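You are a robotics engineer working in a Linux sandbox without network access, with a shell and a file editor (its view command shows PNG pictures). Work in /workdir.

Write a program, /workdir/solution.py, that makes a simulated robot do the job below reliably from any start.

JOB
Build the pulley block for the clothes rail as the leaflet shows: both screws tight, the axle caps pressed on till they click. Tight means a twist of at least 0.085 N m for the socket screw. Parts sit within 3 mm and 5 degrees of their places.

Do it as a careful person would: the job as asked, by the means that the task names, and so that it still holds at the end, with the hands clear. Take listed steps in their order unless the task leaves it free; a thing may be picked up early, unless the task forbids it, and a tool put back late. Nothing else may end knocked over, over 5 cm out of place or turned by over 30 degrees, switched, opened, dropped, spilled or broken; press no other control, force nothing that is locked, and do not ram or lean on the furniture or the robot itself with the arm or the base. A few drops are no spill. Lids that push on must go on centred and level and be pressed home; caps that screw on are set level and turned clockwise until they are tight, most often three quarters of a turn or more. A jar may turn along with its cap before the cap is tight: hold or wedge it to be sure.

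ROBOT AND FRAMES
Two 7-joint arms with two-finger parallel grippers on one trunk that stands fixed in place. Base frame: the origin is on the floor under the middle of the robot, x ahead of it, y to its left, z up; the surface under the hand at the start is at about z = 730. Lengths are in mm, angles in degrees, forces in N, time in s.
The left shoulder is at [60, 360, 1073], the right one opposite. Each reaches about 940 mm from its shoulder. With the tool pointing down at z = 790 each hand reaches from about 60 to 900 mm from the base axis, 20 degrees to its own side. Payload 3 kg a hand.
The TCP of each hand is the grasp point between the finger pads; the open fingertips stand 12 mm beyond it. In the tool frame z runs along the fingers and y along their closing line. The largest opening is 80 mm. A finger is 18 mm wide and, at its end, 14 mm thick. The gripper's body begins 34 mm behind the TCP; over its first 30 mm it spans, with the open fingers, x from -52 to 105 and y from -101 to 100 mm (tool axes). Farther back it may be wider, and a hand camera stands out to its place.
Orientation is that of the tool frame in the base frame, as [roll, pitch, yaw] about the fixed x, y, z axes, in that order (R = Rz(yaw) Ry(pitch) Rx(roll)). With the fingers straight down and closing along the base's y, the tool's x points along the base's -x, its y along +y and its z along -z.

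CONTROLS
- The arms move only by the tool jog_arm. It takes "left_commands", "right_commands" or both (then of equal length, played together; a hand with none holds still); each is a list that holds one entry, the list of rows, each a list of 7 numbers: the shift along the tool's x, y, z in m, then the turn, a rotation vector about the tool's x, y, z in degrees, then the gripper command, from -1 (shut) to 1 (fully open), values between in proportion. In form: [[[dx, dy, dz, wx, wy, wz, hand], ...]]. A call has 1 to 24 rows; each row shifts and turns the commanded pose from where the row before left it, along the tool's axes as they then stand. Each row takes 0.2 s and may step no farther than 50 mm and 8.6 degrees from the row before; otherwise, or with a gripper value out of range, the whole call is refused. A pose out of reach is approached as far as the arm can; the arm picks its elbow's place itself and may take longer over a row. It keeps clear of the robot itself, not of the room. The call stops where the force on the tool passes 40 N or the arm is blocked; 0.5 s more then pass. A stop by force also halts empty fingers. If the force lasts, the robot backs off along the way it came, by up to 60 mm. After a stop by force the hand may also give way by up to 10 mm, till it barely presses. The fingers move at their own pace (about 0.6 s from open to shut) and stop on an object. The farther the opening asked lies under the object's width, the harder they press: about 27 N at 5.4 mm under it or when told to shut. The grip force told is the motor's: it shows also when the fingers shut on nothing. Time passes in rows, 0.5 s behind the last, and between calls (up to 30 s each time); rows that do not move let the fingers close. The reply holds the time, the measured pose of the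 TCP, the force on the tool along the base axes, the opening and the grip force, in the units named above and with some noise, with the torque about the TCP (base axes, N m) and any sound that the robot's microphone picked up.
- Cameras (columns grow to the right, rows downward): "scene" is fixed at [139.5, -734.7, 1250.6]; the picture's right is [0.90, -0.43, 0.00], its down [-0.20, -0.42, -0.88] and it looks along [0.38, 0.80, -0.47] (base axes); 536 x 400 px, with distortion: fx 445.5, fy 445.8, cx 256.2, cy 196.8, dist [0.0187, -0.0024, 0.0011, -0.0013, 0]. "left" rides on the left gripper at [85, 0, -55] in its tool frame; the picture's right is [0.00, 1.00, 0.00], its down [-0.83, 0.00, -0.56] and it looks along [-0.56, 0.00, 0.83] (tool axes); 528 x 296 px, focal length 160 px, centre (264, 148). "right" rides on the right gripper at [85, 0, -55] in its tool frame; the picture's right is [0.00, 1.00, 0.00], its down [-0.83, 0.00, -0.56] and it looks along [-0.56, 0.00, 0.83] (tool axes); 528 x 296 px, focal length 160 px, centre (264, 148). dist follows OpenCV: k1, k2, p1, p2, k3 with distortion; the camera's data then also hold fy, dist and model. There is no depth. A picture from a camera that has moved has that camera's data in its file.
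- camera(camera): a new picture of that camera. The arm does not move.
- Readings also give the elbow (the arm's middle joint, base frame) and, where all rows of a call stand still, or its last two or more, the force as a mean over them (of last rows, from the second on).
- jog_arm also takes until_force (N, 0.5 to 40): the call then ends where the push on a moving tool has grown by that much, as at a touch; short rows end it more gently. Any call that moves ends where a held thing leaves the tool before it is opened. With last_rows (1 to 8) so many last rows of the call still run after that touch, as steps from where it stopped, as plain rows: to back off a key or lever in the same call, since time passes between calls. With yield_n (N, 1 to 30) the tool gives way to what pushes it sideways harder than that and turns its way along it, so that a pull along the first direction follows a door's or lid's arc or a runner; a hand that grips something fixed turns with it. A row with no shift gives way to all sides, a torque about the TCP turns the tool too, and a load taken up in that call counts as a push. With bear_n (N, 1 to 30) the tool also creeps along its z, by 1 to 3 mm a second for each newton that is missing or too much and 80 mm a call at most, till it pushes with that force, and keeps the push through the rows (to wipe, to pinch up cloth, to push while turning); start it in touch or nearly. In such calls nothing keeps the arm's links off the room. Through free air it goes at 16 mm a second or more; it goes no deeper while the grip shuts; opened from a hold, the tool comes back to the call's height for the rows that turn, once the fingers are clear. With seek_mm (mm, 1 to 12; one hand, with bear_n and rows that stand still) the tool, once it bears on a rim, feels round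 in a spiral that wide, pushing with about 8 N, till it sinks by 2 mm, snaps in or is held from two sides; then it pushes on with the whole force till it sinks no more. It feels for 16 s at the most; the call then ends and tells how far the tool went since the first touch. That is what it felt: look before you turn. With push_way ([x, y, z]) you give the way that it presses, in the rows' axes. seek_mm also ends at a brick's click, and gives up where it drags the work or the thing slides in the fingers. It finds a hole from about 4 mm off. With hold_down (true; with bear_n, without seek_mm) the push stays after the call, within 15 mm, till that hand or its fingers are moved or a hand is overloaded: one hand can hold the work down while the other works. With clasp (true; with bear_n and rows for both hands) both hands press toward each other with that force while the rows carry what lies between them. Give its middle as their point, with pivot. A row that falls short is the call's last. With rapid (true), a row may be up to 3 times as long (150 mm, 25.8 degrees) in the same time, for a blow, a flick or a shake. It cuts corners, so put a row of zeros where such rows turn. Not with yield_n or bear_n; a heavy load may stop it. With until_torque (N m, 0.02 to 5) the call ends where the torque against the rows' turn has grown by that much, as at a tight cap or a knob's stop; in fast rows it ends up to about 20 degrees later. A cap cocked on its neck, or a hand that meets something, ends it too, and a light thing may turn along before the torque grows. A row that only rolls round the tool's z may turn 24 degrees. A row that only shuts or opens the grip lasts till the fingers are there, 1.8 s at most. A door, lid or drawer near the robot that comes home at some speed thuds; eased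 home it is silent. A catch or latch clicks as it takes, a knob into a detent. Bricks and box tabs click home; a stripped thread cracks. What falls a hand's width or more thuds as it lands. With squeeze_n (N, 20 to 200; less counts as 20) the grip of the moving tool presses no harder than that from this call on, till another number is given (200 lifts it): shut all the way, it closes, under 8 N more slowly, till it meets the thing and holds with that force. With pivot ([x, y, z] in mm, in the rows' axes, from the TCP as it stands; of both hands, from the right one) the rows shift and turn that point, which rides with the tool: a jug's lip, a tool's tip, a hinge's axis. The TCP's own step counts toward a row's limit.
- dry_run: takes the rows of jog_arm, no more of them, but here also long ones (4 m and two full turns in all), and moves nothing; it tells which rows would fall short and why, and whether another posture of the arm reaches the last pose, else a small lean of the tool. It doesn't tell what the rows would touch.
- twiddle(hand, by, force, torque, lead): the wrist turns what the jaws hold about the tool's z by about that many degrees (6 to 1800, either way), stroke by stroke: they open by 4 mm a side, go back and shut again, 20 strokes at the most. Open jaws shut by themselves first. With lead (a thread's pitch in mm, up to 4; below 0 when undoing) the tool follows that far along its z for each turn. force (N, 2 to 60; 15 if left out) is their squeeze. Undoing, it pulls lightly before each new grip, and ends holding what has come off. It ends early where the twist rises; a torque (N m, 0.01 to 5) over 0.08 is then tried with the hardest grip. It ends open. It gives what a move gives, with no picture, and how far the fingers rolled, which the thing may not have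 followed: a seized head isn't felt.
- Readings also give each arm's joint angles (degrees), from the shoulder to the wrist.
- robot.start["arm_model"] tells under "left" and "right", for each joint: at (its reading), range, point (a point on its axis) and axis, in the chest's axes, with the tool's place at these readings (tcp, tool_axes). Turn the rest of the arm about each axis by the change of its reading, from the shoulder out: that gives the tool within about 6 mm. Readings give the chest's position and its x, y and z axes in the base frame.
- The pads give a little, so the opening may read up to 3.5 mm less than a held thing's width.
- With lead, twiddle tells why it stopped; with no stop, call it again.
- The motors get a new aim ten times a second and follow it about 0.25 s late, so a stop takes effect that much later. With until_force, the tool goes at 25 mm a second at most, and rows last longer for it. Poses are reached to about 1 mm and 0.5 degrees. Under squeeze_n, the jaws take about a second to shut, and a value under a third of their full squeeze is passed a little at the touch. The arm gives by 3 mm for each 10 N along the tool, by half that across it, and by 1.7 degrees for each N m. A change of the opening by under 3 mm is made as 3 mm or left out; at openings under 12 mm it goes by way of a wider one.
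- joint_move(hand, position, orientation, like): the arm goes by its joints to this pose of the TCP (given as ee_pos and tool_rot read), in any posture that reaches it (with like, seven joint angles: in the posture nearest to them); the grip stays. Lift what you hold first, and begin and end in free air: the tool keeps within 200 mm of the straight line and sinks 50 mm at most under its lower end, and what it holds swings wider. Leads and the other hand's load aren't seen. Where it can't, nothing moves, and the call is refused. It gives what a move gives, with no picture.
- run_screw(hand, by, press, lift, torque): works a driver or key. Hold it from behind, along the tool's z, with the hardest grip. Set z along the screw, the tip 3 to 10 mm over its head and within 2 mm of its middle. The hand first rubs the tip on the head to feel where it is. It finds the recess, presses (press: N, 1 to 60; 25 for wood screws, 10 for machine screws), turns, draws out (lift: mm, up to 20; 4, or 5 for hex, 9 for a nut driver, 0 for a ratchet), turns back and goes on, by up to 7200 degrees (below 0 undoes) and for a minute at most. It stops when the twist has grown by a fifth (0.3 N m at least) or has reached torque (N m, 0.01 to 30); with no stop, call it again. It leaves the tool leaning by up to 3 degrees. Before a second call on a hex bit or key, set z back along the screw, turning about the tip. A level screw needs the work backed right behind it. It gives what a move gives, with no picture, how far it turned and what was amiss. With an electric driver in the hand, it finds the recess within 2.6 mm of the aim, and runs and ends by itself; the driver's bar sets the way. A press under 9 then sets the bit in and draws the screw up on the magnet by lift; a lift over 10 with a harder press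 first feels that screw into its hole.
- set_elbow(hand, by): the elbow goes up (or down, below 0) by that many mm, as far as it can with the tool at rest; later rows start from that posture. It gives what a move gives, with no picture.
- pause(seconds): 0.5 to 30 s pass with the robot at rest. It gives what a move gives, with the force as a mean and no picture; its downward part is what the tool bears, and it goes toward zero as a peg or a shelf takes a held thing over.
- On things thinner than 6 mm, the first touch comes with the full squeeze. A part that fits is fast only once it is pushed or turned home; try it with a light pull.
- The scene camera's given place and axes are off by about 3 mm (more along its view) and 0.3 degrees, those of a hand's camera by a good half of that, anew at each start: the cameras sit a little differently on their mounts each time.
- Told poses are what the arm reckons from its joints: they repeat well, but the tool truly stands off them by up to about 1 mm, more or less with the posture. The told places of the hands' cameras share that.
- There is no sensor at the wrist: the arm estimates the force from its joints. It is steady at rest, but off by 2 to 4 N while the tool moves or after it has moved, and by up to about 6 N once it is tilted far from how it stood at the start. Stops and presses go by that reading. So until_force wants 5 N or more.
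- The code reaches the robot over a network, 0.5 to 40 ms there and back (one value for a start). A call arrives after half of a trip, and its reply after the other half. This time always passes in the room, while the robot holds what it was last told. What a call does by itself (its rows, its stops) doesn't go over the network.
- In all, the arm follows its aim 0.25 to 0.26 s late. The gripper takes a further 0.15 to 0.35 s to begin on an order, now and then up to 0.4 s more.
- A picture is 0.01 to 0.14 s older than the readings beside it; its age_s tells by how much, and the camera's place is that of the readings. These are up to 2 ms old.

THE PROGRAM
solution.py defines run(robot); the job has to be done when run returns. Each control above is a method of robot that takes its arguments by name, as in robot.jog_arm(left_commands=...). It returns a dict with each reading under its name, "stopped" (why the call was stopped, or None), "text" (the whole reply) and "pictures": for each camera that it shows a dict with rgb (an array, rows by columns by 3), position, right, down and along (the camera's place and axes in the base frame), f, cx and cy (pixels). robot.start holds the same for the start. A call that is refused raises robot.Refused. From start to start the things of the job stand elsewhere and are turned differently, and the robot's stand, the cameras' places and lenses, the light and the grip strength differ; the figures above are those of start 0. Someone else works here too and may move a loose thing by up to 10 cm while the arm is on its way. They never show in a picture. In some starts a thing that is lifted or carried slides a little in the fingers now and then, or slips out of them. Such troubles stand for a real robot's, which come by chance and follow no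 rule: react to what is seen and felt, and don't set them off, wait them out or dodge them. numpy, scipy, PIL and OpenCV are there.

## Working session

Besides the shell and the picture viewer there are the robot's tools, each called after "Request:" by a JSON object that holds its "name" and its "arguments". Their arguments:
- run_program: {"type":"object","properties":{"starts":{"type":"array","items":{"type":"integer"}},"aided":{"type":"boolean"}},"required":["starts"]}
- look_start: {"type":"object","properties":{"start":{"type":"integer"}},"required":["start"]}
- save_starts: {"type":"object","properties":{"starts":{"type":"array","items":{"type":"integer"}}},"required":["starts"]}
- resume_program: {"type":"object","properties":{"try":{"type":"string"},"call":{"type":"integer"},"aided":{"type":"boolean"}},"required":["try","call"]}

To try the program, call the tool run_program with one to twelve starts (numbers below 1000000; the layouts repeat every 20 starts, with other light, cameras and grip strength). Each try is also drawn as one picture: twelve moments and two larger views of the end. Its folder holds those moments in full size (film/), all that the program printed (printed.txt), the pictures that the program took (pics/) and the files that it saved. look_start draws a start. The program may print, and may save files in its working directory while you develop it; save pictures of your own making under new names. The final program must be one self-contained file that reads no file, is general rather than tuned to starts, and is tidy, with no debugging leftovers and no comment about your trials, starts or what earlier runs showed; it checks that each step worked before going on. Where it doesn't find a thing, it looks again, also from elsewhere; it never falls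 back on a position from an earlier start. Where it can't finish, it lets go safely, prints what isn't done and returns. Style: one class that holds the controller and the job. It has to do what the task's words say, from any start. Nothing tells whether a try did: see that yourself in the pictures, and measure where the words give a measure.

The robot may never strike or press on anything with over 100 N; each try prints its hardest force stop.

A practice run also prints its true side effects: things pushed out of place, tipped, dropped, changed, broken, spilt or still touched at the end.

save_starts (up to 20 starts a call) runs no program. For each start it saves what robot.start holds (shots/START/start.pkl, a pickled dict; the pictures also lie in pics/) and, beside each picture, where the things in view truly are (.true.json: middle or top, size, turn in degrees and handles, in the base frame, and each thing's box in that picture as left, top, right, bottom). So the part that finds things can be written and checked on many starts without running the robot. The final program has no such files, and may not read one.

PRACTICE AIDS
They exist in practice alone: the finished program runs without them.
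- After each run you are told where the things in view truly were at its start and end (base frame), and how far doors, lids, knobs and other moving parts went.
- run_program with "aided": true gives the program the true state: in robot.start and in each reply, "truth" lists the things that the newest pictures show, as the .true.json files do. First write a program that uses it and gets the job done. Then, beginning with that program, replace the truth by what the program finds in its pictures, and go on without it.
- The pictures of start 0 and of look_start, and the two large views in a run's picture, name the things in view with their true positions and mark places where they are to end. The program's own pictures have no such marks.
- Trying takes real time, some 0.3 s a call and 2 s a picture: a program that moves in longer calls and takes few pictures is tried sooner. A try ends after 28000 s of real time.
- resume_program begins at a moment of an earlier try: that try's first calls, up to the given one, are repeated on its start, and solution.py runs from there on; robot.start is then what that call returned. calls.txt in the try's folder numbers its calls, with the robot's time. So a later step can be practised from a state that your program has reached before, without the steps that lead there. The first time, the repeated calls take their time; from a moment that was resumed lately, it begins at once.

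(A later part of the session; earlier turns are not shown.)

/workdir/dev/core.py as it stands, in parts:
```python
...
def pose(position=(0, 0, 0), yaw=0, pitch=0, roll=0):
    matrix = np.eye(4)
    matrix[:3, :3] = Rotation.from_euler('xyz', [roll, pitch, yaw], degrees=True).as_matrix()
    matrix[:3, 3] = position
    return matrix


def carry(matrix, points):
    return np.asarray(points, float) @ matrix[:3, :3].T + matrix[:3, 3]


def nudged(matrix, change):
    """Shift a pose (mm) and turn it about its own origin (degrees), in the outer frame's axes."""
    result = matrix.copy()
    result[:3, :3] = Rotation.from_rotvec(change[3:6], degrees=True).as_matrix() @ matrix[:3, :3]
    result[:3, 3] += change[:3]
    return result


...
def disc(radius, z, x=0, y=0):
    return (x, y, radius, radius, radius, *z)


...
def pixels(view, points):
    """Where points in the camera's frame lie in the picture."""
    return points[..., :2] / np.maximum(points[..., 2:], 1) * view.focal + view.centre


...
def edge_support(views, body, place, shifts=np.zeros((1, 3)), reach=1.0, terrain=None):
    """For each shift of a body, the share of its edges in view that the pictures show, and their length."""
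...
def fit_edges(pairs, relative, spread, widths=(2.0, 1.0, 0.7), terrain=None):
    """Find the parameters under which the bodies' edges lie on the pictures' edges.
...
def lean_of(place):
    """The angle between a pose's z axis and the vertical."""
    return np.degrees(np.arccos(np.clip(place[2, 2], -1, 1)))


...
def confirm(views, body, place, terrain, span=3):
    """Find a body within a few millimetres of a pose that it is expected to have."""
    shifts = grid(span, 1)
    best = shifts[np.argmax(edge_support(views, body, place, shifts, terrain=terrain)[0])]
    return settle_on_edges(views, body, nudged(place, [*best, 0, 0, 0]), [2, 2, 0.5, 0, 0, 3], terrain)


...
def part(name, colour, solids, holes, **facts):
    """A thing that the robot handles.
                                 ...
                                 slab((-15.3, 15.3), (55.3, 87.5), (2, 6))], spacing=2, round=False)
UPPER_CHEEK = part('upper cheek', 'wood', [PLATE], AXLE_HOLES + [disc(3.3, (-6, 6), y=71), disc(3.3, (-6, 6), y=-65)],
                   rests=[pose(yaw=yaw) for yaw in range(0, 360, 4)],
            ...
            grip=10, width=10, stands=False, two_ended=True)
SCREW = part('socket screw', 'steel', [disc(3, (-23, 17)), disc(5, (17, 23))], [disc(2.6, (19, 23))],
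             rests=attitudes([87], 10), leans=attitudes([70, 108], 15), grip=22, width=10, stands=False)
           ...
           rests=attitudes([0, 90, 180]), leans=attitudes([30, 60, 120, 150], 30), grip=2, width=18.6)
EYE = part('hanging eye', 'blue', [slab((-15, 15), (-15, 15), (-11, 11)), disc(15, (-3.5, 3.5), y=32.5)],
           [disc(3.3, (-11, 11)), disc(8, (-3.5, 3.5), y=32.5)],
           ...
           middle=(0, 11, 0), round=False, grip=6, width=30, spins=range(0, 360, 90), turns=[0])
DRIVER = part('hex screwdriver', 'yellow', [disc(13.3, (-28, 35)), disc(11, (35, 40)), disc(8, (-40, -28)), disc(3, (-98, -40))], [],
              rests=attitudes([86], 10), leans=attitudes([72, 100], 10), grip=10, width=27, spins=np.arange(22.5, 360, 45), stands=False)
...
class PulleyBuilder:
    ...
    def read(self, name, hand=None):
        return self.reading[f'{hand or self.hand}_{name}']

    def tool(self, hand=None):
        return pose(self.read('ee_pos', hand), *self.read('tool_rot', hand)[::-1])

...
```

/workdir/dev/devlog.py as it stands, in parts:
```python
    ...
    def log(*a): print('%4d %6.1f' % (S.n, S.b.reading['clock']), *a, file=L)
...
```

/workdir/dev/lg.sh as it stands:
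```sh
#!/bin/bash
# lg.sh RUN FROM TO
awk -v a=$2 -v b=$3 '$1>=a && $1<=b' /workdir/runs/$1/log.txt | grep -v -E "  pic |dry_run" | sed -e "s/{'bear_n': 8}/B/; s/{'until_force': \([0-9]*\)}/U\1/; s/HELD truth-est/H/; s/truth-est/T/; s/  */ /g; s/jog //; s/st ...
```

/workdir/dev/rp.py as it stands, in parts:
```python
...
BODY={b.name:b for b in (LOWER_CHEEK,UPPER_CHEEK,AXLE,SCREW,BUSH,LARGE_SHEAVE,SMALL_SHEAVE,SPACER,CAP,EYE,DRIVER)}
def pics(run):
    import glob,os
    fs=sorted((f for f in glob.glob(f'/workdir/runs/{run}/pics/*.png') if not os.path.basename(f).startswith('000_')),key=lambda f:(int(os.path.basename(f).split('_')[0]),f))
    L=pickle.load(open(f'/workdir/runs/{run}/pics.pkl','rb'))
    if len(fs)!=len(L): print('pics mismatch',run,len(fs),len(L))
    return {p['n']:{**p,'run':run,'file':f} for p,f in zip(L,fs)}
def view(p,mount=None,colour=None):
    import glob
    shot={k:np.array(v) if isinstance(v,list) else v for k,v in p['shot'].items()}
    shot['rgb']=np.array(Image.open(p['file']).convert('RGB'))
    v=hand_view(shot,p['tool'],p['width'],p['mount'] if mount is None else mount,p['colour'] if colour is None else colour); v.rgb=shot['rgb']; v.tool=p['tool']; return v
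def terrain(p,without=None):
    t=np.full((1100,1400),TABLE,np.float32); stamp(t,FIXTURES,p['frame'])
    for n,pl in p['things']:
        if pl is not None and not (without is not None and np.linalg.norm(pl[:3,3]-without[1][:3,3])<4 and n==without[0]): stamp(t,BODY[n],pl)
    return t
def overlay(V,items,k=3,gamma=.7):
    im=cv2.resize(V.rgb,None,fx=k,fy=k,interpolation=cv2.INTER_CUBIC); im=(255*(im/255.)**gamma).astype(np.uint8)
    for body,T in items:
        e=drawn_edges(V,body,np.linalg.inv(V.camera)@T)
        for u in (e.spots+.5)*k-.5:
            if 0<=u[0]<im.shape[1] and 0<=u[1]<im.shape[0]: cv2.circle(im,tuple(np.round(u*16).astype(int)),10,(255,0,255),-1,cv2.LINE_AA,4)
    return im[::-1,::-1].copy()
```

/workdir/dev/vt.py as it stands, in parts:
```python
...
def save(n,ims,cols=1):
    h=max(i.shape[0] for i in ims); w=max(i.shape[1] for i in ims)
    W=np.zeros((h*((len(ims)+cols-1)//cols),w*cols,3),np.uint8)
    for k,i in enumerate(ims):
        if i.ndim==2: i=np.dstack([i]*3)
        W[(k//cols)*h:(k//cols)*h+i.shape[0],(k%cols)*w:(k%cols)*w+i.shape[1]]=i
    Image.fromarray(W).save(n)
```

View /tmp/a.png

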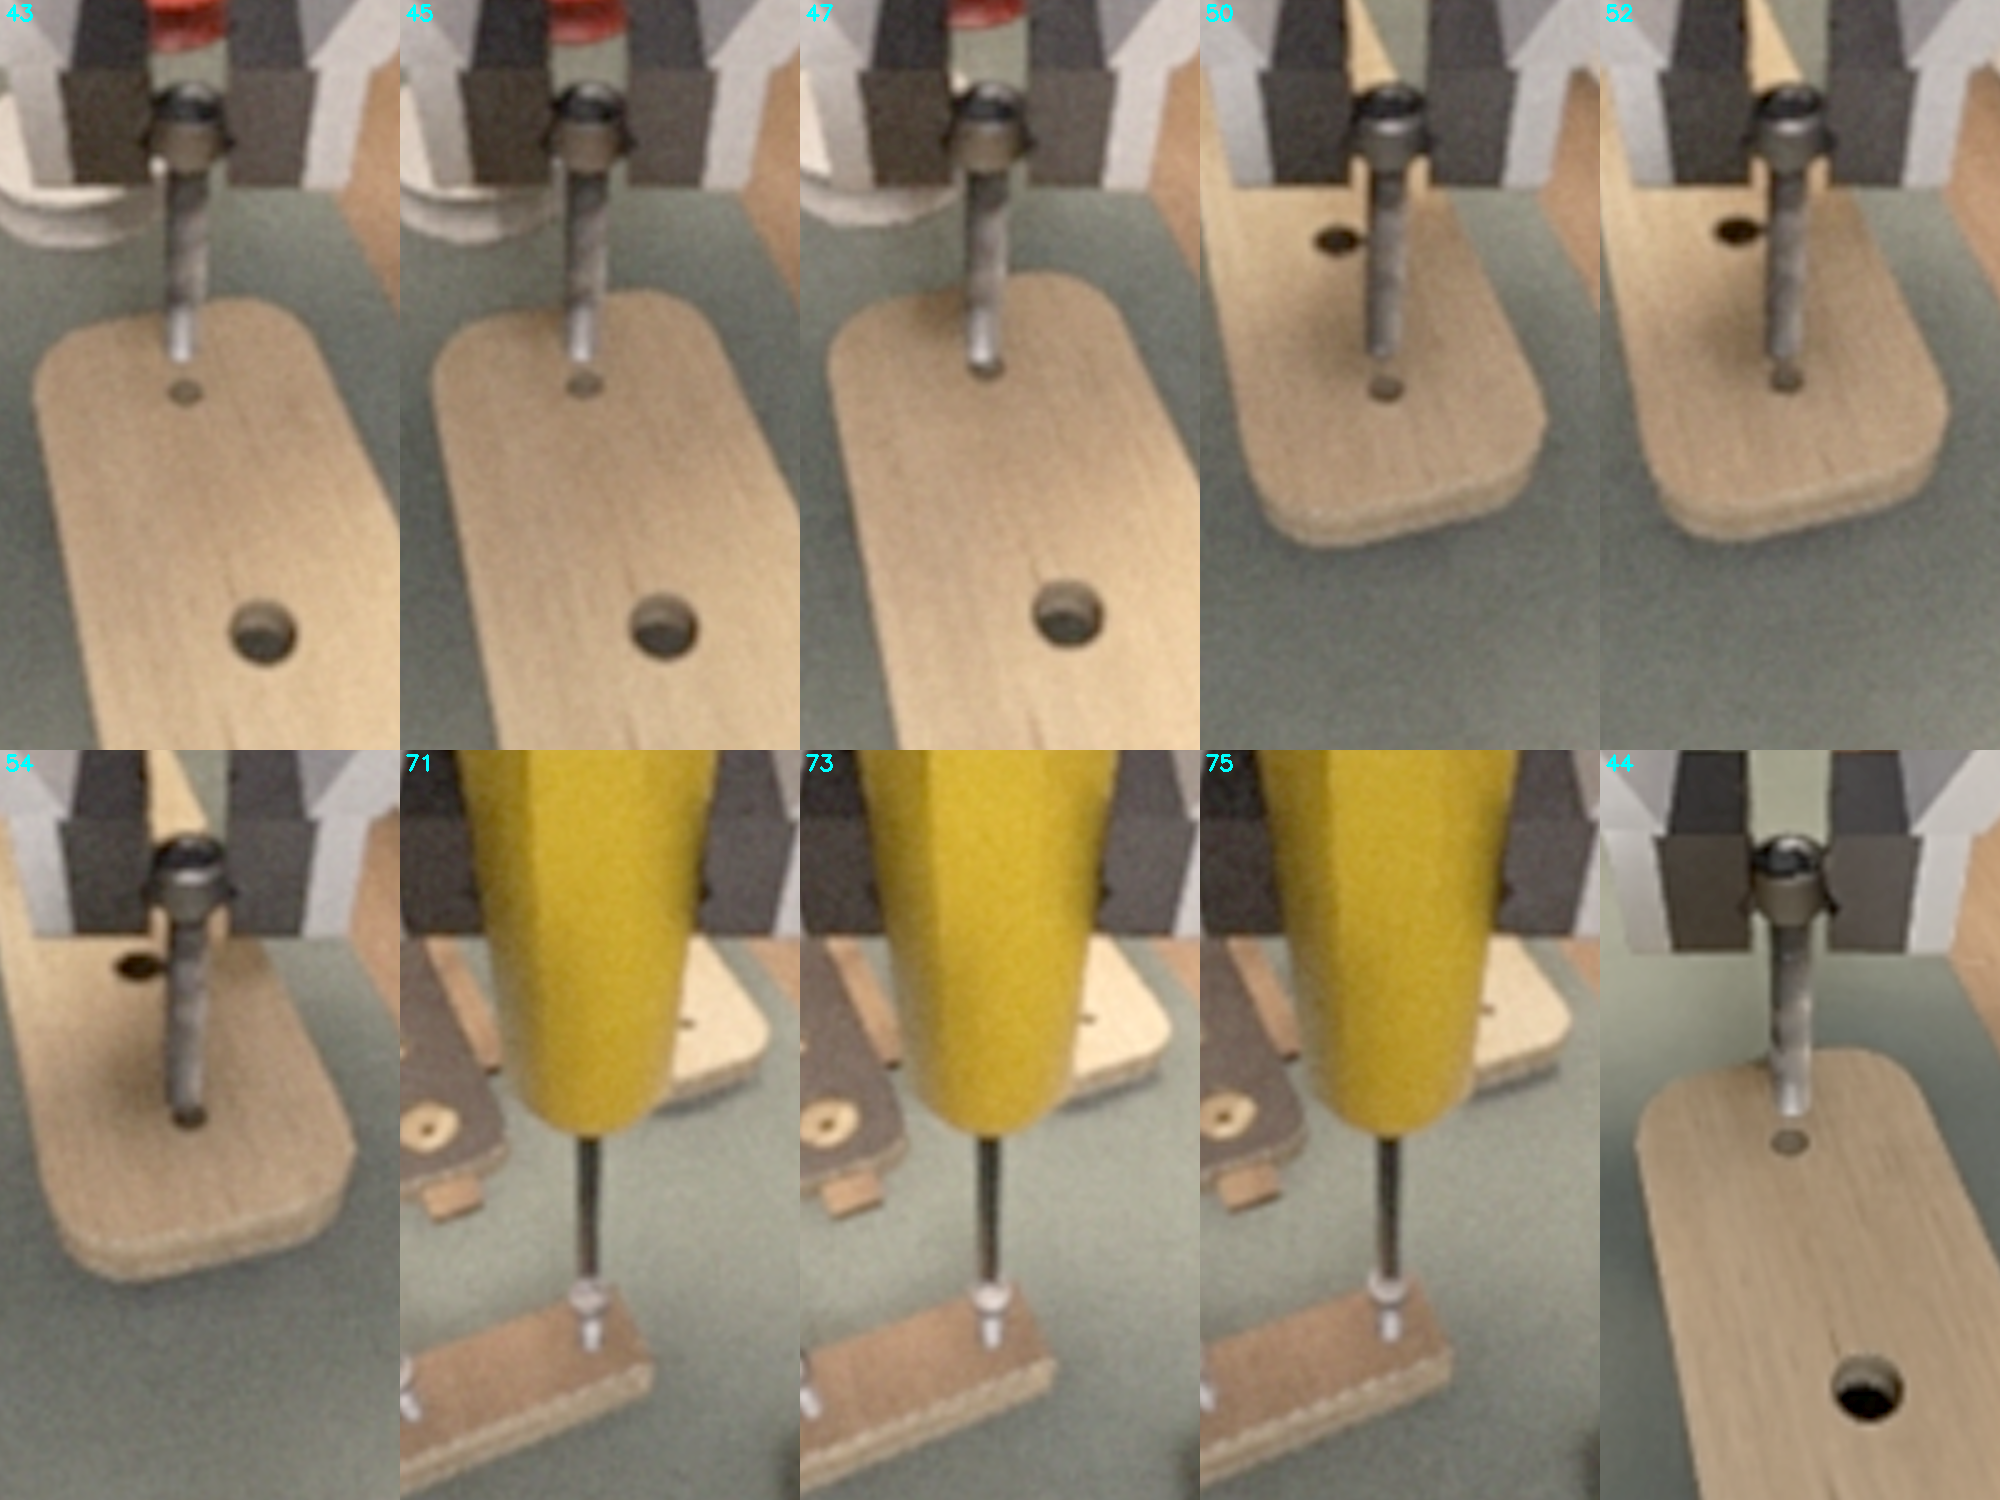

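```bash
cd /workdir/dev; cat > t_sight.py <<'EOF'
from rp import *
import sys, vt
def sight(view, tool, body, hold, spread):
    pivot=tool@pose((0,0,5))
    def place(c): return pivot@nudged(np.eye(4),c)@np.linalg.inv(pivot)@tool@hold
    slides=np.outer(np.arange(-2,12.5,.5),[0,0,-1])
    sh=edge_support([view],body,tool@hold,slides)[0]
    c=fit_edges([(view,body)],lambda c:[np.linalg.inv(view.camera)@place(c)],spread,(2,1.4,1,.7))
    return c,place(c),sh
ims=[]
for r in sys.argv[2:]:
    for n,p in pics(r).items():
        if p['held'] and (p['held'][0] in sys.argv[1].split(',') or sys.argv[1]=='all'):
            V=view(p); body=BODY[p['held'][0]]; T=p['tool']@p['held'][1]
            c,P,sh=sight(V,p['tool'],body,p['held'][1],[.7,.5,.5,2,2,0 if body.round else 1])
            tip=[0,0,body.solids[:,5].min()]
            tr=min((t for t in p['truth'] if t['name']==body.name),key=lambda t:np.linalg.norm(t['centre']-P[:3,3]))
            ce={'hanging eye': (0, 16.25, 0), 'hex screwdriver': (0, 0, -29), 'upper cheek': (0, 2, 0)}.get(body.name,(0,0,0))
            print(r[-2:],n,body.name[:8],c,'tip',(carry(P,tip)-carry(T,tip))@p['tool'][:3,:3],'lean %.1f/%d'%(lean_of(P),tr['tilt']),'T',tr['centre']-carry(T,ce),tr['centre']-carry(P,ce),'sh %.2f'%edge_support([V],body,P)[0][0],(sh[::4]*100).astype(int))
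            im=overlay(V,[(body,P)],5); w=80 if body.name in('socket screw','hex screwdriver','axle') else 130
            im=im[60*5:(170 if w==80 else 200)*5,(264-w//2)*5:(264+w//2)*5]; ims.append(cv2.resize(im,(300,410))); cv2.putText(ims[-1],str(n),(5,20),0,.7,(0,255,255),2)
vt.save('/tmp/a.png',ims[:28],7)
EOF
python3 t_sight.py all 015_start62 015_start67
```

```text
62 43 socket s [-0.3 -0.  -0.1  1.1 -0.4  0. ] tip [-0.6 -0.9 -0.1] lean 1.3/2 T [-0.7 -0.6  0.3] [-1.2 -0.9  0.2] sh 0.54 [43 50 41 40 44 38 42 43]
62 45 socket s [-0.2  0.  -0.1  0.8  0.1  0. ] tip [-0.1 -0.6 -0.1] lean 0.9/2 T [-1.  -0.5  0.3] [-1.3 -0.6  0.2] sh 0.56 [47 55 46 42 43 44 42 40]
62 47 socket s [-0.3 -0.  -0.1  1.2 -0.7  0. ] tip [-0.9 -1.  -0.1] lean 1.5/2 T [-0.5 -0.5  0.3] [-1.1 -1.   0.1] sh 0.57 [47 54 48 46 46 38 39 39]
62 50 socket s [-0.3 -0.2 -0.2 -0.2 -0.1  0. ] tip [-0.4 -0.1 -0.2] lean 0.5/2 T [-0.7 -0.6  0.4] [-1.  -1.   0.2] sh 0.46 [45 47 42 40 38 34 38 40]
62 52 socket s [-0.3 -0.1 -0.2 -0.2 -0.1  0. ] tip [-0.4  0.  -0.2] lean 0.5/3 T [-0.7 -0.7  0.8] [-0.9 -1.1  0.6] sh 0.49 [42 49 43 41 45 40 39 38]
62 54 socket s [-0.3 -0.1 -0.3  0.1  2.3  0. ] tip [ 1.6 -0.2 -0.3] lean 2.1/3 T [-0.1 -0.4  0.5] [-0.1  0.2  0.2] sh 0.51 [44 49 46 45 44 33 36 38]
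62 71 hex scre [-0.6 -0.9 -0.6 -0.4  0.9  0. ] tip [ 1.1 -0.1 -0.6] lean 1.0/0 T [-0.4  0.  -0.3] [-0.9  0.2 -1. ] sh 0.43 [40 31 25 26 27 19 21 20]
62 73 hex scre [-0.8 -0.8 -0.9 -0.3  0.6  0. ] tip [ 0.3 -0.3 -0.9] lean 0.6/0 T [-0.4  0.2  0.2] [-1.1  0.  -0.7] sh 0.44 [41 29 24 25 25 19 20 20]
62 75 hex scre [-0.8 -0.6 -0.9 -0.3  0.1  0. ] tip [-0.7  0.  -0.9] lean 0.2/0 T [ 0.4  0.8 -0.4] [-0.2  0.2 -1.3] sh 0.44 [40 30 26 25 27 21 20 20]
62 93 axle [ 0.1 -0.4  0.2  1.  -0.5  0. ] tip [-0.2 -0.9  0.2] lean 1.1/0 T [0.4 0.3 0.2] [1.  0.3 0.4] sh 0.74 [38 60 40 36 26 32 31 30]
62 111 flanged  [-0.4 -0.5 -0.2 -0.9  1.7  0. ] tip [-0.1 -0.3 -0.2] lean 2.0/0 T [-0.3  0.6 -0.1] [ 0.2  1.  -0.3] sh 0.74 [50 65 45 29 32 28 26 20]
62 129 large sh [-0.1 -0.7  0.  -0.1 -0.4  0. ] tip [-0.1 -0.7  0. ] lean 0.5/0 T [0.4 0.1 0.1] [1.1 0.4 0.1] sh 0.35 [17 31 17 10 10 15 17 19]
62 164 hanging  [ 0.5 -0.8 -0.  -0.  -1.4  0.7] tip [ 0.1 -0.8 -0. ] lean 1.5/0 T [ 0.7 -1.4  0.1] [-0.3 -1.  -0.3] sh 0.68 [28 62 34 24 19 20 18 13]
62 186 spacer [-0.8 -0.5 -0.2  0.5  1.7  0. ] tip [-0.3 -0.6 -0.2] lean 1.9/1 T [ 0.2 -1.   0.4] [-0.5 -1.5  0.2] sh 0.70 [39 56 31 22 29 16 28 22]
67 44 socket s [-0.1  0.   0.1  0.1 -1.   0. ] tip [-0.9 -0.1  0.1] lean 1.1/0 T [-1.5  1.5  0.2] [-1.6  1.1  0.3] sh 0.65 [54 63 55 51 51 50 48 50]
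67 46 socket s [ 0.   0.   0.2  0.4 -0.7  0. ] tip [-0.5 -0.3  0.2] lean 0.9/0 T [-0.7  0.7  0. ] [-0.9  0.5  0.2] sh 0.69 [57 66 59 51 54 53 48 50]
67 48 socket s [ 0.   0.2  0.2  0.2 -0.8  0. ] tip [-0.6  0.   0.1] lean 0.9/0 T [-1.2  0.9 -0.5] [-1.1  0.6 -0.3] sh 0.68 [59 66 58 60 58 54 50 51]
67 51 socket s [-0.1 -0.1  0.  -0.3  0.1  0. ] tip [0.1 0.2 0. ] lean 0.3/0 T [-1.3  1.4 -0.2] [-1.2  1.4 -0.1] sh 0.52 [45 53 48 46 47 44 42 43]
67 53 socket s [ 0.1 -0.1  0.1  0.   0.7  0. ] tip [ 0.6 -0.1  0.1] lean 0.7/0 T [-1.3  1.1 -0.2] [-1.3  1.4 -0.1] sh 0.55 [42 53 52 45 44 45 40 39]
67 55 socket s [-0.1 -0.   0.  -0.1 -0.5  0. ] tip [-0.5  0.  -0. ] lean 0.5/0 T [-0.6  1.1  0.2] [-0.6  0.8  0.2] sh 0.57 [48 57 53 50 52 44 37 38]
67 72 hex scre [-0.5 -0.2 -0.4 -0.   0.4  0. ] tip [ 0.3 -0.1 -0.4] lean 0.5/0 T [-0.2  1.4 -0.4] [-0.4  1.2 -0.8] sh 0.46 [40 36 29 28 28 21 20 21]
67 74 hex scre [-0.5 -0.3 -0.3 -0.   0.5  0. ] tip [ 0.6 -0.2 -0.3] lean 0.7/0 T [ 0.5  2.  -0.2] [ 0.2  2.  -0.5] sh 0.45 [38 35 28 26 27 20 19 19]
67 76 hex scre [-0.6  0.2 -0.6 -0.1 -0.1  0. ] tip [-0.8  0.3 -0.6] lean 0.1/0 T [ 0.3  2.5 -0.1] [ 0.3  1.8 -0.7] sh 0.46 [38 32 28 25 28 21 19 20]
67 94 axle [ 0.   0.   0.1 -0.2  0.1  0. ] tip [0.1 0.1 0.1] lean 0.3/0 T [-0.1 -0.2  0.4] [-0.1 -0.3  0.5] sh 0.45 [31 44 26 29 21 20 23 23]
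67 112 flanged  [0.1 0.2 0.  0.3 1.2 0. ] tip [0.3 0.1 0. ] lean 0.9/0 T [ 0.4 -0.3  0.4] [ 0.2 -0.4  0.5] sh 0.70 [41 69 38 27 29 30 24 20]
67 130 large sh [ 0.3  0.2  0.3  0.  -0.4  0. ] tip [0.2 0.2 0.3] lean 0.4/0 T [ 0.8 -1.2 -0.2] [ 0.7 -1.5  0.1] sh 0.35 [15 31 21 12 10 14 18 18]
67 148 hanging  [ 0.1 -0.   0.8  0.2  0.7  0.5] tip [ 0.3 -0.1  0.8] lean 0.8/0 T [ 0.4  0.2 -0.3] [0.3 0.1 0.3] sh 0.54 [39 48 52 36 39 41 35 33]
67 170 spacer [-0.4 -0.5 -0.   1.  -0.7  0. ] tip [-0.6 -0.8  0.1] lean 0.9/1 T [-1.3  0.3  0.5] [-1.8  0.9  0.4] sh 0.44 [34 46 30 34 17 14 15 15]
```

View /tmp/a.png

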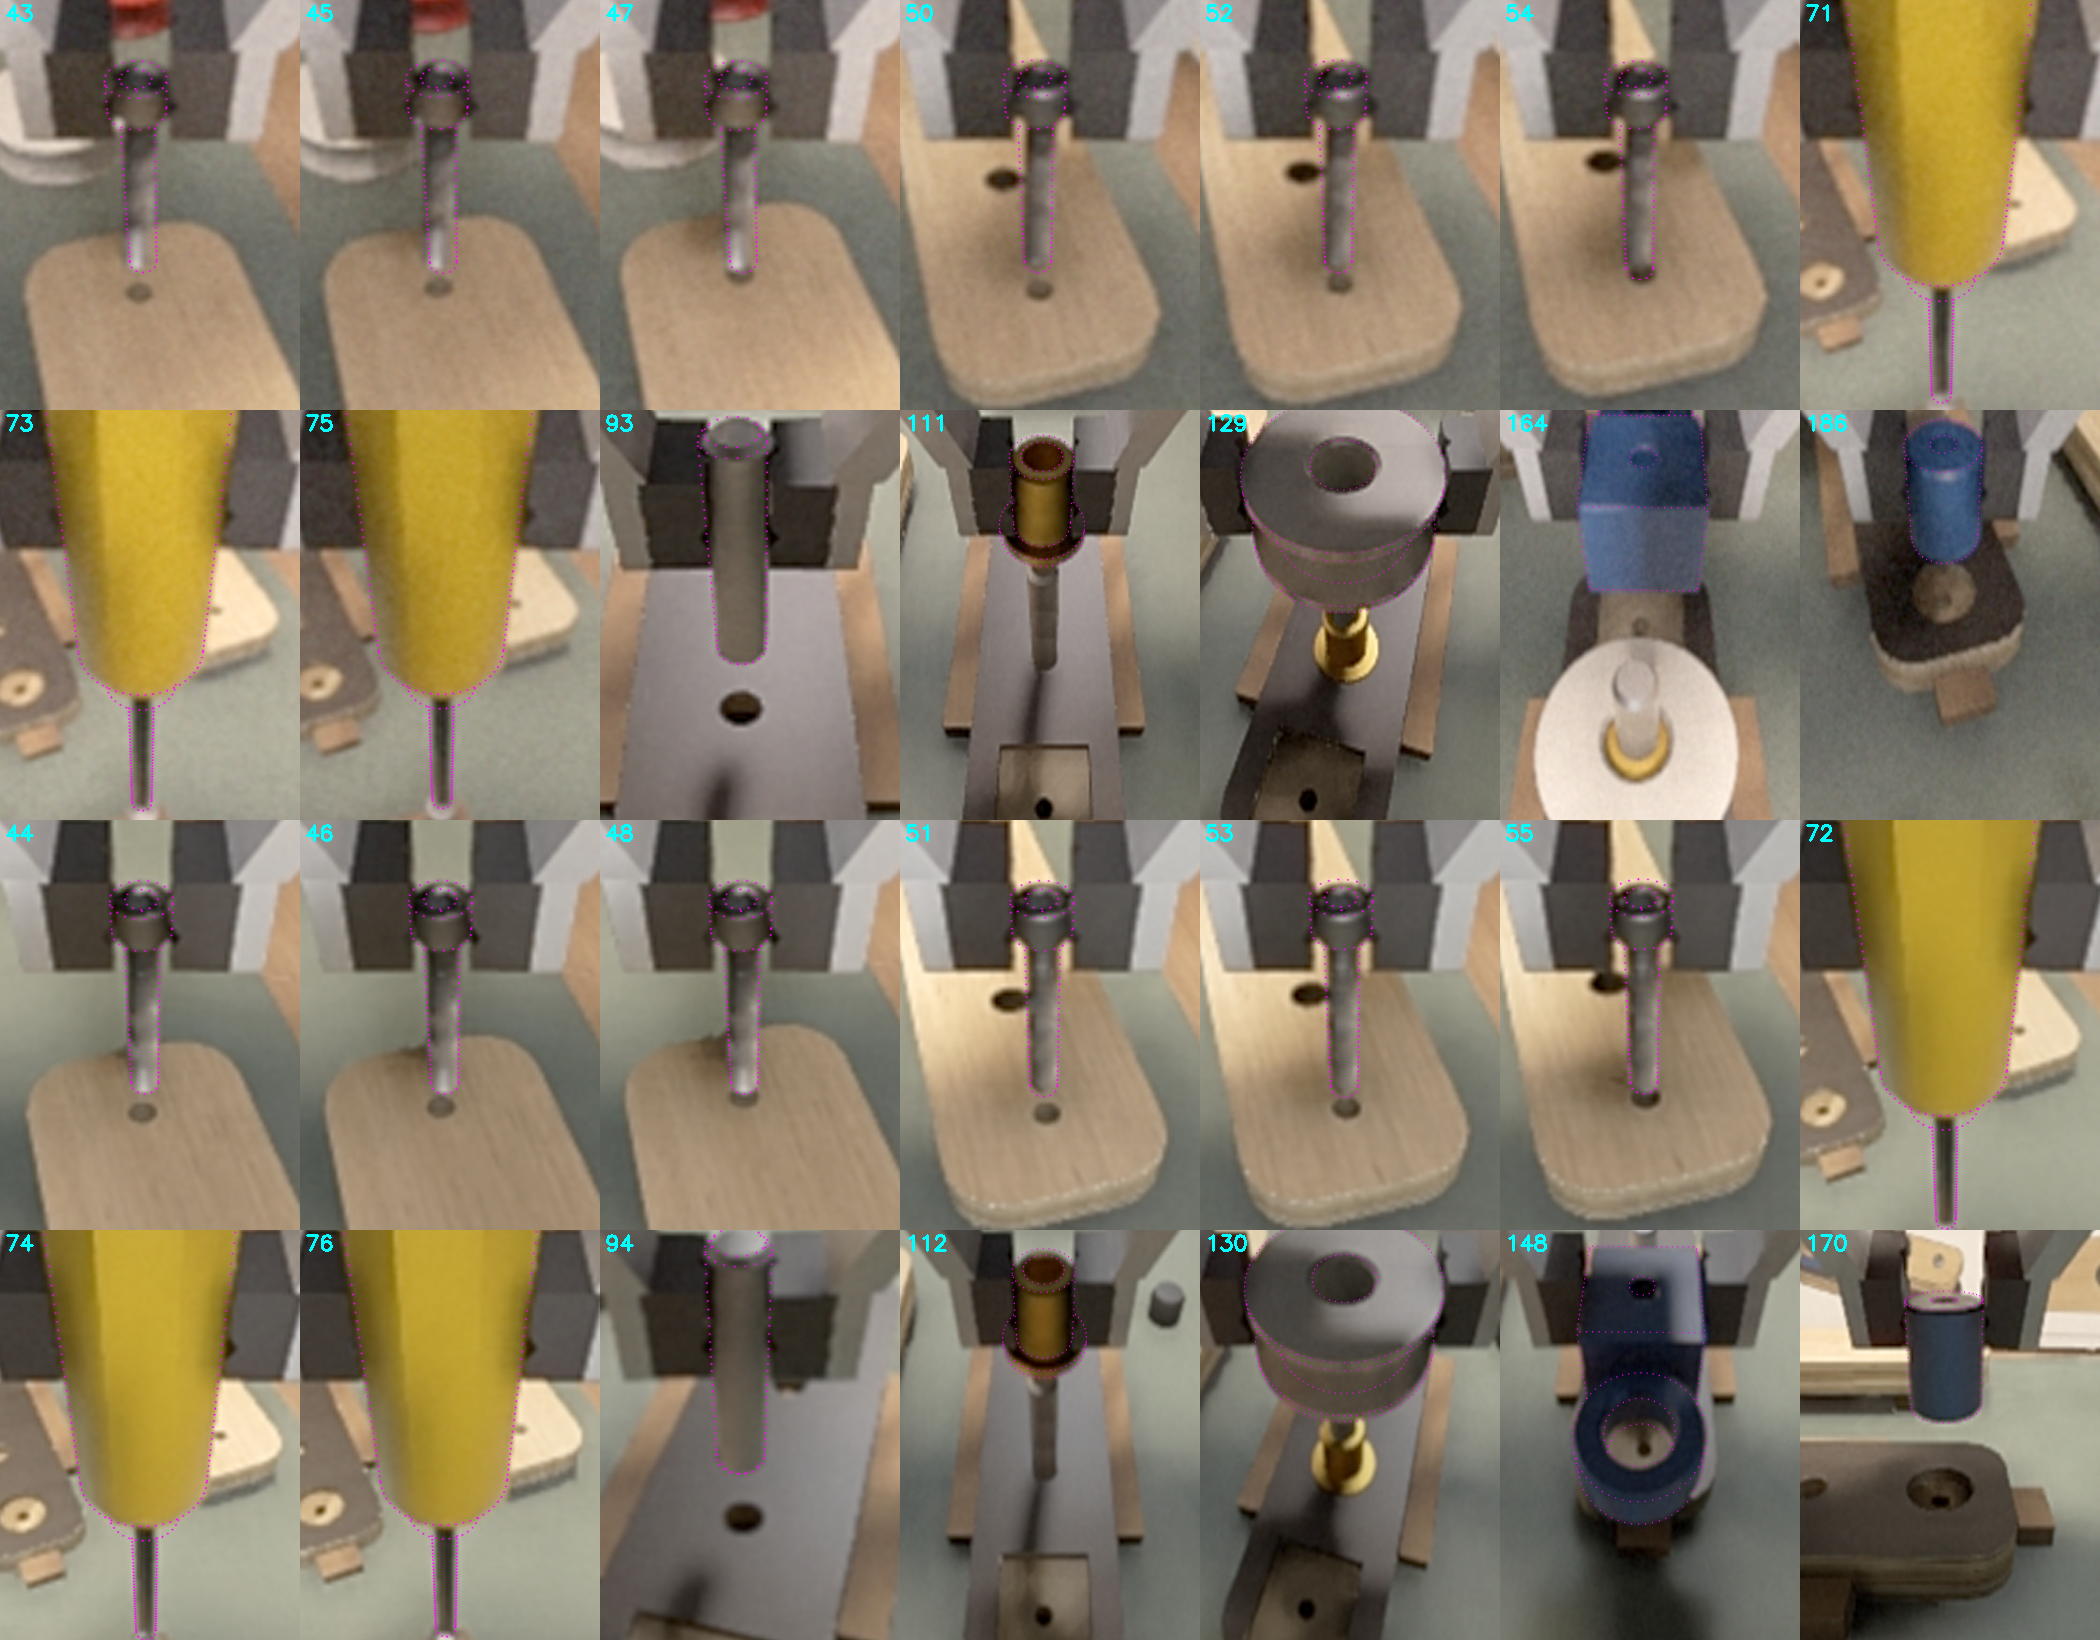

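```bash
cd /workdir/dev; cat > ins.py <<'EOF'
import sys,re,collections
R=collections.defaultdict(list)
for r in sys.argv[1:]:
    cur=None;name=None
    for l in open(f'/workdir/runs/{r}/log.txt'):
        if ' TAKE ' in l: name=' '.join(l.split('TAKE')[1].split()[1:])
        if ' INSERT ' in l: cur=[''];R[name].append(cur);continue
        if cur is not None:
            if 'seek_mm' in l: cur[0]+='S'
            elif 'until_force' in l: cur[0]+='p'
            elif '  pic ' in l: cur[0]+='.'
            elif 'SNAG' in l: cur[0]+='!';cur=None
            elif re.search(r' (CHECK_SEATED|FIND|FIT) ',l): cur=None
for k,v in R.items(): print(k,' '.join(c[0] for c in v))
EOF
python3 ins.py 014_start{60,62,64,67,69,72,77} 015_start{62,67}; ./lg.sh 014_start67 155 166; ./lg.sh 014_start62 150 161 | grep -v "^ *15[0-2] "; ./lg.sh 015_start67 160 176 | grep -v confirm
```

```text
axle p p p p p p p p p pp p p ! p p p p p
flanged bush p p p p p p p p p p p p p p p p
large sheave p pp p p p p p p p
small sheave pp ppSp pp p p p pp
hanging eye p ppSp p p pp ! ppSp ppSp! ppSp ppSp p
spacer p ppSp p ppSp ppSp! ppSp ppSp ppSp ppSp ppSp
upper cheek p p p ppSp! ppSp! ppSp! ppSp p p p
socket screw p ppSp! ppSp ppSp! ppSp ppSp ppSp! ppSp ppSp! ppSp ppSp! ppSp ppSp p ppSp! ppSp! ppSp p p p ppSp! ppSp! ppSp p p p p
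hex screwdriver ppSp! ppSp! ppSp! ppSp p p p p p p
axle cap p p p p p ppSp pp p
 155 253.7 r 5 [539.2 -286.7 897.2] [105.1 19.9 -0.2] F [-0.2, -0.4, -2.2] w 18.8 H [-0.4 1.7 0.2] tilt 1 yaw -38 
 156 256.0 r 9 [524.8 -120.6 811. ] [75.2 20. 0.1] F [-0.8, -0.2, -0.8] w 18.8 H [-0.6 1.6 0.4] tilt 1 yaw -68 
 157 258.8 r 11 U6 [524.9 -119.8 783.9] [75.2 20. 0.1] F [0.0, -0.2, -0.7] w 18.8 H [-0.7 0.8 0.5] tilt 1 yaw -67 STOP
 158 259.9 r 2 U9 [525.1 -119.8 783.9] [74.7 20. 0.1] F [0.8, -0.5, 0.4] w 18.8 H [-0.9 0.8 0.5] tilt 1 yaw -68 STOP
 159 270.1 r 3 {'bear_n': 10, 'seek_mm': 4} [520.1 -122.2 782. ] [75.9 19.9 0.3] F [-0.3, -0.9, 0.3] w 18.8 H [-0.8 1.1 3.4] tilt 6 yaw -59 the right tool went since the 
 160 271.3 r 2 U9 [520.5 -122.3 781.8] [75.6 20.1 0.2] F [0.8, -0.7, 0.1] w 18.8 H [-0.2 1.3 2.6] tilt 6 yaw -59 STOP
 161 272.6 r 2 [520.4 -122.3 781.8] [75.6 20.1 0.2] F [0.5, -0.5, -0.5] w 28.7 
 161 272.6 CHECK_SEATED right spacer (0, -65, 761)
 162 273.4 r 1 [520.9 -122.9 806.5] [75.6 20. 0.1] F [-0.1, -0.2, -0.4] w 28.7 
 163 274.5 r 3 [520.7 -122.7 806.4] [75.6 20.1 0.2] F [-0.3, 0.2, -0.3] w 28.7 
 164 274.5 confirm 1 spacer [526.5 -115. 761. ] moved [1. 2.1 -0. ] share 0.51 merit 2.2 T [-2.5 -1. 3. ] tilt 24 yaw -60
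 164 274.5 FIT right upper cheek (0, 0, 778)
 164 274.5 FIND right upper cheek (0, 0, 778)
 165 275.3 r 1 [520.5 -122.9 815.9] [75.6 20.1 0.2] F [0.0, -0.3, -1.0] w 28.7 
 166 277.2 r 7 [632.7 -17.3 848.4] [73.8 -0.1 -0.1] F [-0.5, 0.0, 0.1] w 28.7 
 153 247.6 confirm 1 hanging eye [361.8 -151.4 753.7] moved [0. 0.7 0.4] share 0.67 merit 7.0 T [-0.8 -0.6 -0.7] tilt 0 yaw 170
 153 247.6 confirm 3 hanging eye [361.9 -151.7 753.6] moved [0.1 0.3 0.2] share 0.65 merit 12.2 T [-0.9 -0.3 -0.6] tilt 0 yaw 170
 154 249.5 r 6 U7 [346.1 -149.2 764.8] [-9.2 0. 0.1] F [-0.7, -0.2, -0.2] w 43.9 
 155 251.3 r 2 [346. -149.1 764.7] [-9.2 0. 0.1] F [-0.8, -0.4, -0.2] w 30.0 
 155 251.3 ways 10 ('cost 6', ([-9.3, 0. , 0. ]), ([90., 0., 0.]), 'lean 0')
 155 251.3 INSERT right 
 156 252.2 r 2 [345.8 -148.6 795.9] [-9.2 0. 0.1] F [0.8, 1.0, -1.3] w 30.0 H [-1.7 0.2 -0.5] tilt 0 yaw 170 
 157 255.8 r 15 [476. 20.7 803.5] [89.9 0. -0.1] F [0.2, -0.1, -1.5] w 30.0 H [1. -2.8 -0.1] tilt 0 yaw -91 
 158 258.6 r 12 U6 [476.1 21. 776.8] [89.9 0. -0.1] F [-0.1, 0.4, -0.9] w 30.0 H [0.9 -2.1 -0.4] tilt 0 yaw -91 STOP
 159 259.8 r 3 U9 [475.9 21.1 776.7] [89.9 -0.1 -0.4] F [-0.5, -0.2, 0.0] w 30.0 H [1. -2.2 -0.3] tilt 1 yaw -91 STOP
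 160 270.4 r 3 {'bear_n': 10, 'seek_mm': 4} [473.8 23.3 772.8] [90.6 -0.1 0.5] F [-0.1, -0.5, 0.5] w 29.7 H [0.5 -2.4 -0.4] tilt 1 yaw -90 the right tool went since the f
 161 271.1 r 1 U9 [474.7 23.2 772.7] [90.2 -0.4 0.1] F [-2.0, -3.0, 5.1] w 29.7 H [0.4 -2.4 -0.4] tilt 0 yaw -90 
 160 238.1 r 12 [505.4 -271.5 848.4] [159.2 0.1 -0.3] F [0.3, -0.8, -1.3] w 35.6 
 161 238.1 recognise 2 spacer [537.5 -283.6 753. ] moved share 0.70 merit 7.0 [(90, 0.6), (90, 0.5), (90, 0.4)] T [-0.5 1.6 -0. ] tilt 0 yaw -38
 161 238.1 TAKE right spacer 
 163 243.9 r 24 [538. -283.4 833. ] [-14.9 -24.9 -0.2] F [-0.9, -1.1, -1.4] w 32.7 
 164 244.6 r 1 [538. -283.3 833.1] [-14.8 -24.9 -0.2] F [-0.8, -1.0, -1.4] w 32.7 
 166 248.6 r 17 U7 [538.6 -283.4 767.7] [-14.8 -24.9 -0.2] F [-0.9, -0.7, -0.9] w 32.7 
 167 250.0 r 2 [538.5 -283.4 767.9] [-14.8 -24.9 -0.1] F [-0.6, -0.7, -0.2] w 19.1 
 167 250.0 ways 161 ('cost 30', ([-15., -25., 0.]), ([-0.1, -25. , 0. ]), 'lean 0')
 168 251.1 r 3 [538.9 -283.5 833.1] [-14.8 -24.9 -0.1] F [-0.3, -0.5, -1.9] w 19.1 H [-1. 0.3 -0.2] tilt 1 yaw -37 
 169 253.2 r 8 [526.3 -117.3 800.4] [-0.1 -24.7 0.2] F [-1.0, -1.5, -1.2] w 19.1 H [-1.3 0.3 0.5] tilt 1 yaw -22 
 170 253.2 INSERT right 
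 171 254.4 r 3 [526.3 -117.4 800.4] [-0.2 -24.7 0.2] F [-1.0, -1.4, -1.1] w 19.1 H [-1.3 0.4 0.5] tilt 1 yaw -22 
 172 256.8 r 9 U6 [526.9 -117.1 779.8] [-0.1 -24.8 0.1] F [-0.4, -0.1, 0.2] w 19.1 H [-0.9 0.1 0.1] tilt 1 yaw -22 STOP
 173 257.9 r 2 U9 [526.9 -117.1 779.8] [-0.2 -24.8 0.1] F [-0.7, -0.1, -0.1] w 19.1 H [-0.9 0.1 0.1] tilt 1 yaw -22 STOP
 174 270.0 r 3 {'bear_n': 10, 'seek_mm': 4} [528.6 -114.4 775.1] [0.3 -23.9 -0.6] F [-3.0, -1.6, 0.5] w 18.8 H [-1.4 -0.4 0.8] tilt 2 yaw -16 the right tool went since th
 175 270.8 r 1 U9 [528.3 -114.7 775. ] [0.1 -24.9 -0.1] F [-1.3, -2.0, 1.6] w 18.8 H [-1.4 -0.3 0.9] tilt 1 yaw -16 
 176 271.9 r 2 [529.4 -114.9 773.3] [0.1 -24.9 -0.1] F [-0.8, 0.2, -1.6] w 29.0 
 176 271.9 CHECK_SEATED right spacer (0, -65, 761)
```

```bash
cd /workdir/dev; cat > t_drv.py <<'EOF'
from rp import *
import vt
ims=[]
def crop(V,items,c,k,h,w):
    im=overlay(V,items,k); u=pixels(V,carry(np.linalg.inv(V.camera),[c]))[0]; x,y=(528-u[0])*k,(296-u[1])*k
    return cv2.warpAffine(im,np.float32([[1,0,w/2-x],[0,1,h/2-y]]),(w,h))
P=pics('015_start67'); ks=list(P)
for n in [k for k in ks if 58<k<69]:
    p=P[n]; V=view(p); T=p['frame']@pose((65,-254,844))
    ims.append(crop(V,[(DRIVER,T)],carry(T,(0,0,-10)),4,760,330))
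for n in (82,83,84,85,86,87): 
    if n in P: pass
for r in ('015_start67','015_start62'):
  P=pics(r); ks=list(P)
  for n in ks[3:4]+ks[5:6]:
    p=P[n]; V=view(p,P[ks[-1]]['mount'] if P[ks[-1]]['hand']=='right' else None); T=P[ks[-1]]['frame']@pose((65,-254,844))
    u=pixels(V,carry(np.linalg.inv(V.camera),[T[:3,3]]))[0]
    if 20<u[0]<510 and 20<u[1]<280: ims.append(crop(V,[(DRIVER,T)],carry(T,(0,0,-10)),7,760,330))
vt.save('/tmp/a.png',ims,len(ims))
EOF
python3 t_drv.py
```

```text
(no output)
```

View /tmp/a.png

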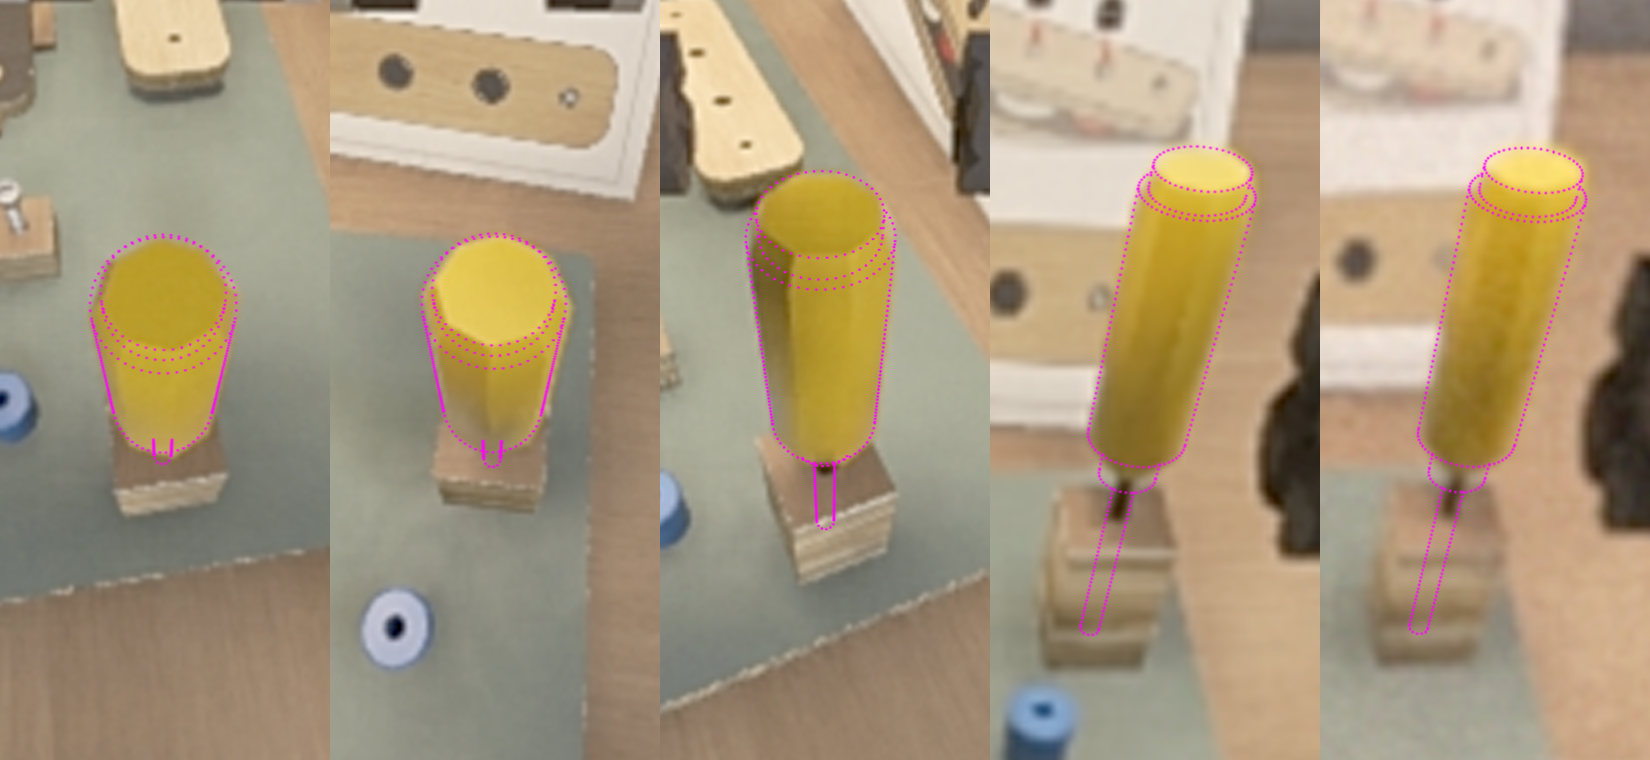

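```bash
cd /workdir/dev; cat > t_drv2.py <<'EOF'
from rp import *
import itertools
held=[];home=[]
for r in ['015_start62','015_start67']+[f'014_start{s}' for s in (60,64,67,69,77)]:
    P=pics(r); L=open(f'../runs/{r}/log.txt').read().split('\n')
    for n,p in P.items():
        if p['held'] and p['held'][0]=='hex screwdriver': held.append((view(p),p['tool']@p['held'][1]))
    ns=[int(l.split()[0]) for l in L if 'confirm 2 hex' in l][:1]
    for n in ns:
        ks=[k for k in P if k<=n][-2:]+[k for k in P if k>n][:1]; p=P[n]
        home.append(([view(P[k]) for k in ks],p['frame']@pose((65,-254,844)),terrain(p,('hex screwdriver',p['frame']@pose((65,-254,844)))),[t for t in p['truth'] if 'hex' in t['name']][0]))
def mk(sol): return part('hex screwdriver','yellow',sol,[])
def ev(b,v=0):
    a=[confirm([V],b,T,None,span=1) for V,T in held]; c=[confirm(Vs[:2],b,T,t) for Vs,T,t,_ in home]; d=[confirm(Vs,b,T,t) for Vs,T,t,_ in home]
    if v:
        print(np.array([(f.place-T)[:3,3] for f,(V,T) in zip(a,held)]).T); print(np.array([(f.place-h[1])[:3,3] for f,h in zip(d,home)]).T)
    return '%.2f %.2f (min %.2f) %.2f'%(np.mean([f.share for f in a]),np.mean([f.share for f in c]),min(f.share for f in c),np.mean([f.share for f in d]))
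print('old',ev(DRIVER,1))
for r,lo,hi in [(13,-28,39),(12.6,-28,39),(13.2,-28,38),(13,-27,38),(13,-29,38),(13.4,-27,37)]:
    print(r,lo,hi,ev(mk([disc(r,(lo,hi)),disc(2.4,(-98,lo))])))
for r,lo,hi,rt in [(13.2,-28,33,11.5),(13.2,-28,36,11.5),(13.2,-28,36,12)]:
    print(r,lo,hi,rt,ev(mk([disc(r,(lo,hi)),disc(rt,(39.8,40)),disc(2.4,(-98,lo))]),rt==12))
for rs in 2,2.3,2.7: print(rs,ev(mk([disc(13,(-28,38)),disc(rs,(-98,-28))]),rs==2.3))
EOF
python3 t_drv2.py
```

```text
[[1.3 1.3 1.1 0.5 0.6 0.2]
 [1.1 1.2 1.3 0.7 0.6 1.2]
 [0.6 0.8 0.6 0.4 0.4 0.3]]
[[ 0.3 -0.2 -0.2  0.3  0.1  0.3 -0.2]
 [-0.2 -1.  -0.3 -0.2 -0.5 -0.3 -0.3]
 [-0.   0.  -0.6 -0.3 -0.5 -0.5 -0.6]]
old 0.47 0.51 (min 0.49) 0.52
13 -28 39 0.47 0.51 (min 0.46) 0.54
12.6 -28 39 0.48 0.54 (min 0.49) 0.57
13.2 -28 38 0.48 0.52 (min 0.49) 0.54
13 -27 38 0.48 0.55 (min 0.52) 0.57
13 -29 38 0.48 0.54 (min 0.51) 0.56
13.4 -27 37 0.47 0.54 (min 0.50) 0.54
13.2 -28 33 11.5 0.52 0.55 (min 0.52) 0.55
13.2 -28 36 11.5 0.53 0.53 (min 0.51) 0.54
[[ 0.9  0.9  0.7  0.1  0.3 -0.1]
 [ 0.5  0.7  0.8 -0.1 -0.   0.4]
 [ 1.3  1.5  1.2  1.3  1.2  1.2]]
[[ 0.1 -0.3 -0.3  0.3  0.1  0.2 -0.3]
 [-0.4 -1.2 -0.6 -0.5 -0.8 -0.5 -0.5]
 [-0.4 -0.5 -0.9 -0.8 -1.  -0.9 -0.8]]
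13.2 -28 36 12 0.53 0.51 (min 0.48) 0.52
2 0.49 0.55 (min 0.51) 0.56
[[ 0.6  0.6  0.6 -0.   0.2 -0.2]
 [-0.1  0.   0.5 -0.4 -0.4  0.2]
 [ 0.8  1.   0.5  1.   0.9  1. ]]
[[ 0.1 -0.4 -0.3  0.3  0.1  0.1 -0.3]
 [-0.5 -1.3 -0.7 -0.6 -0.9 -0.7 -0.7]
 [-0.3 -0.3 -0.7 -0.7 -0.7 -0.8 -0.6]]
2.3 0.48 0.55 (min 0.51) 0.56
2.7 0.48 0.55 (min 0.51) 0.56
```

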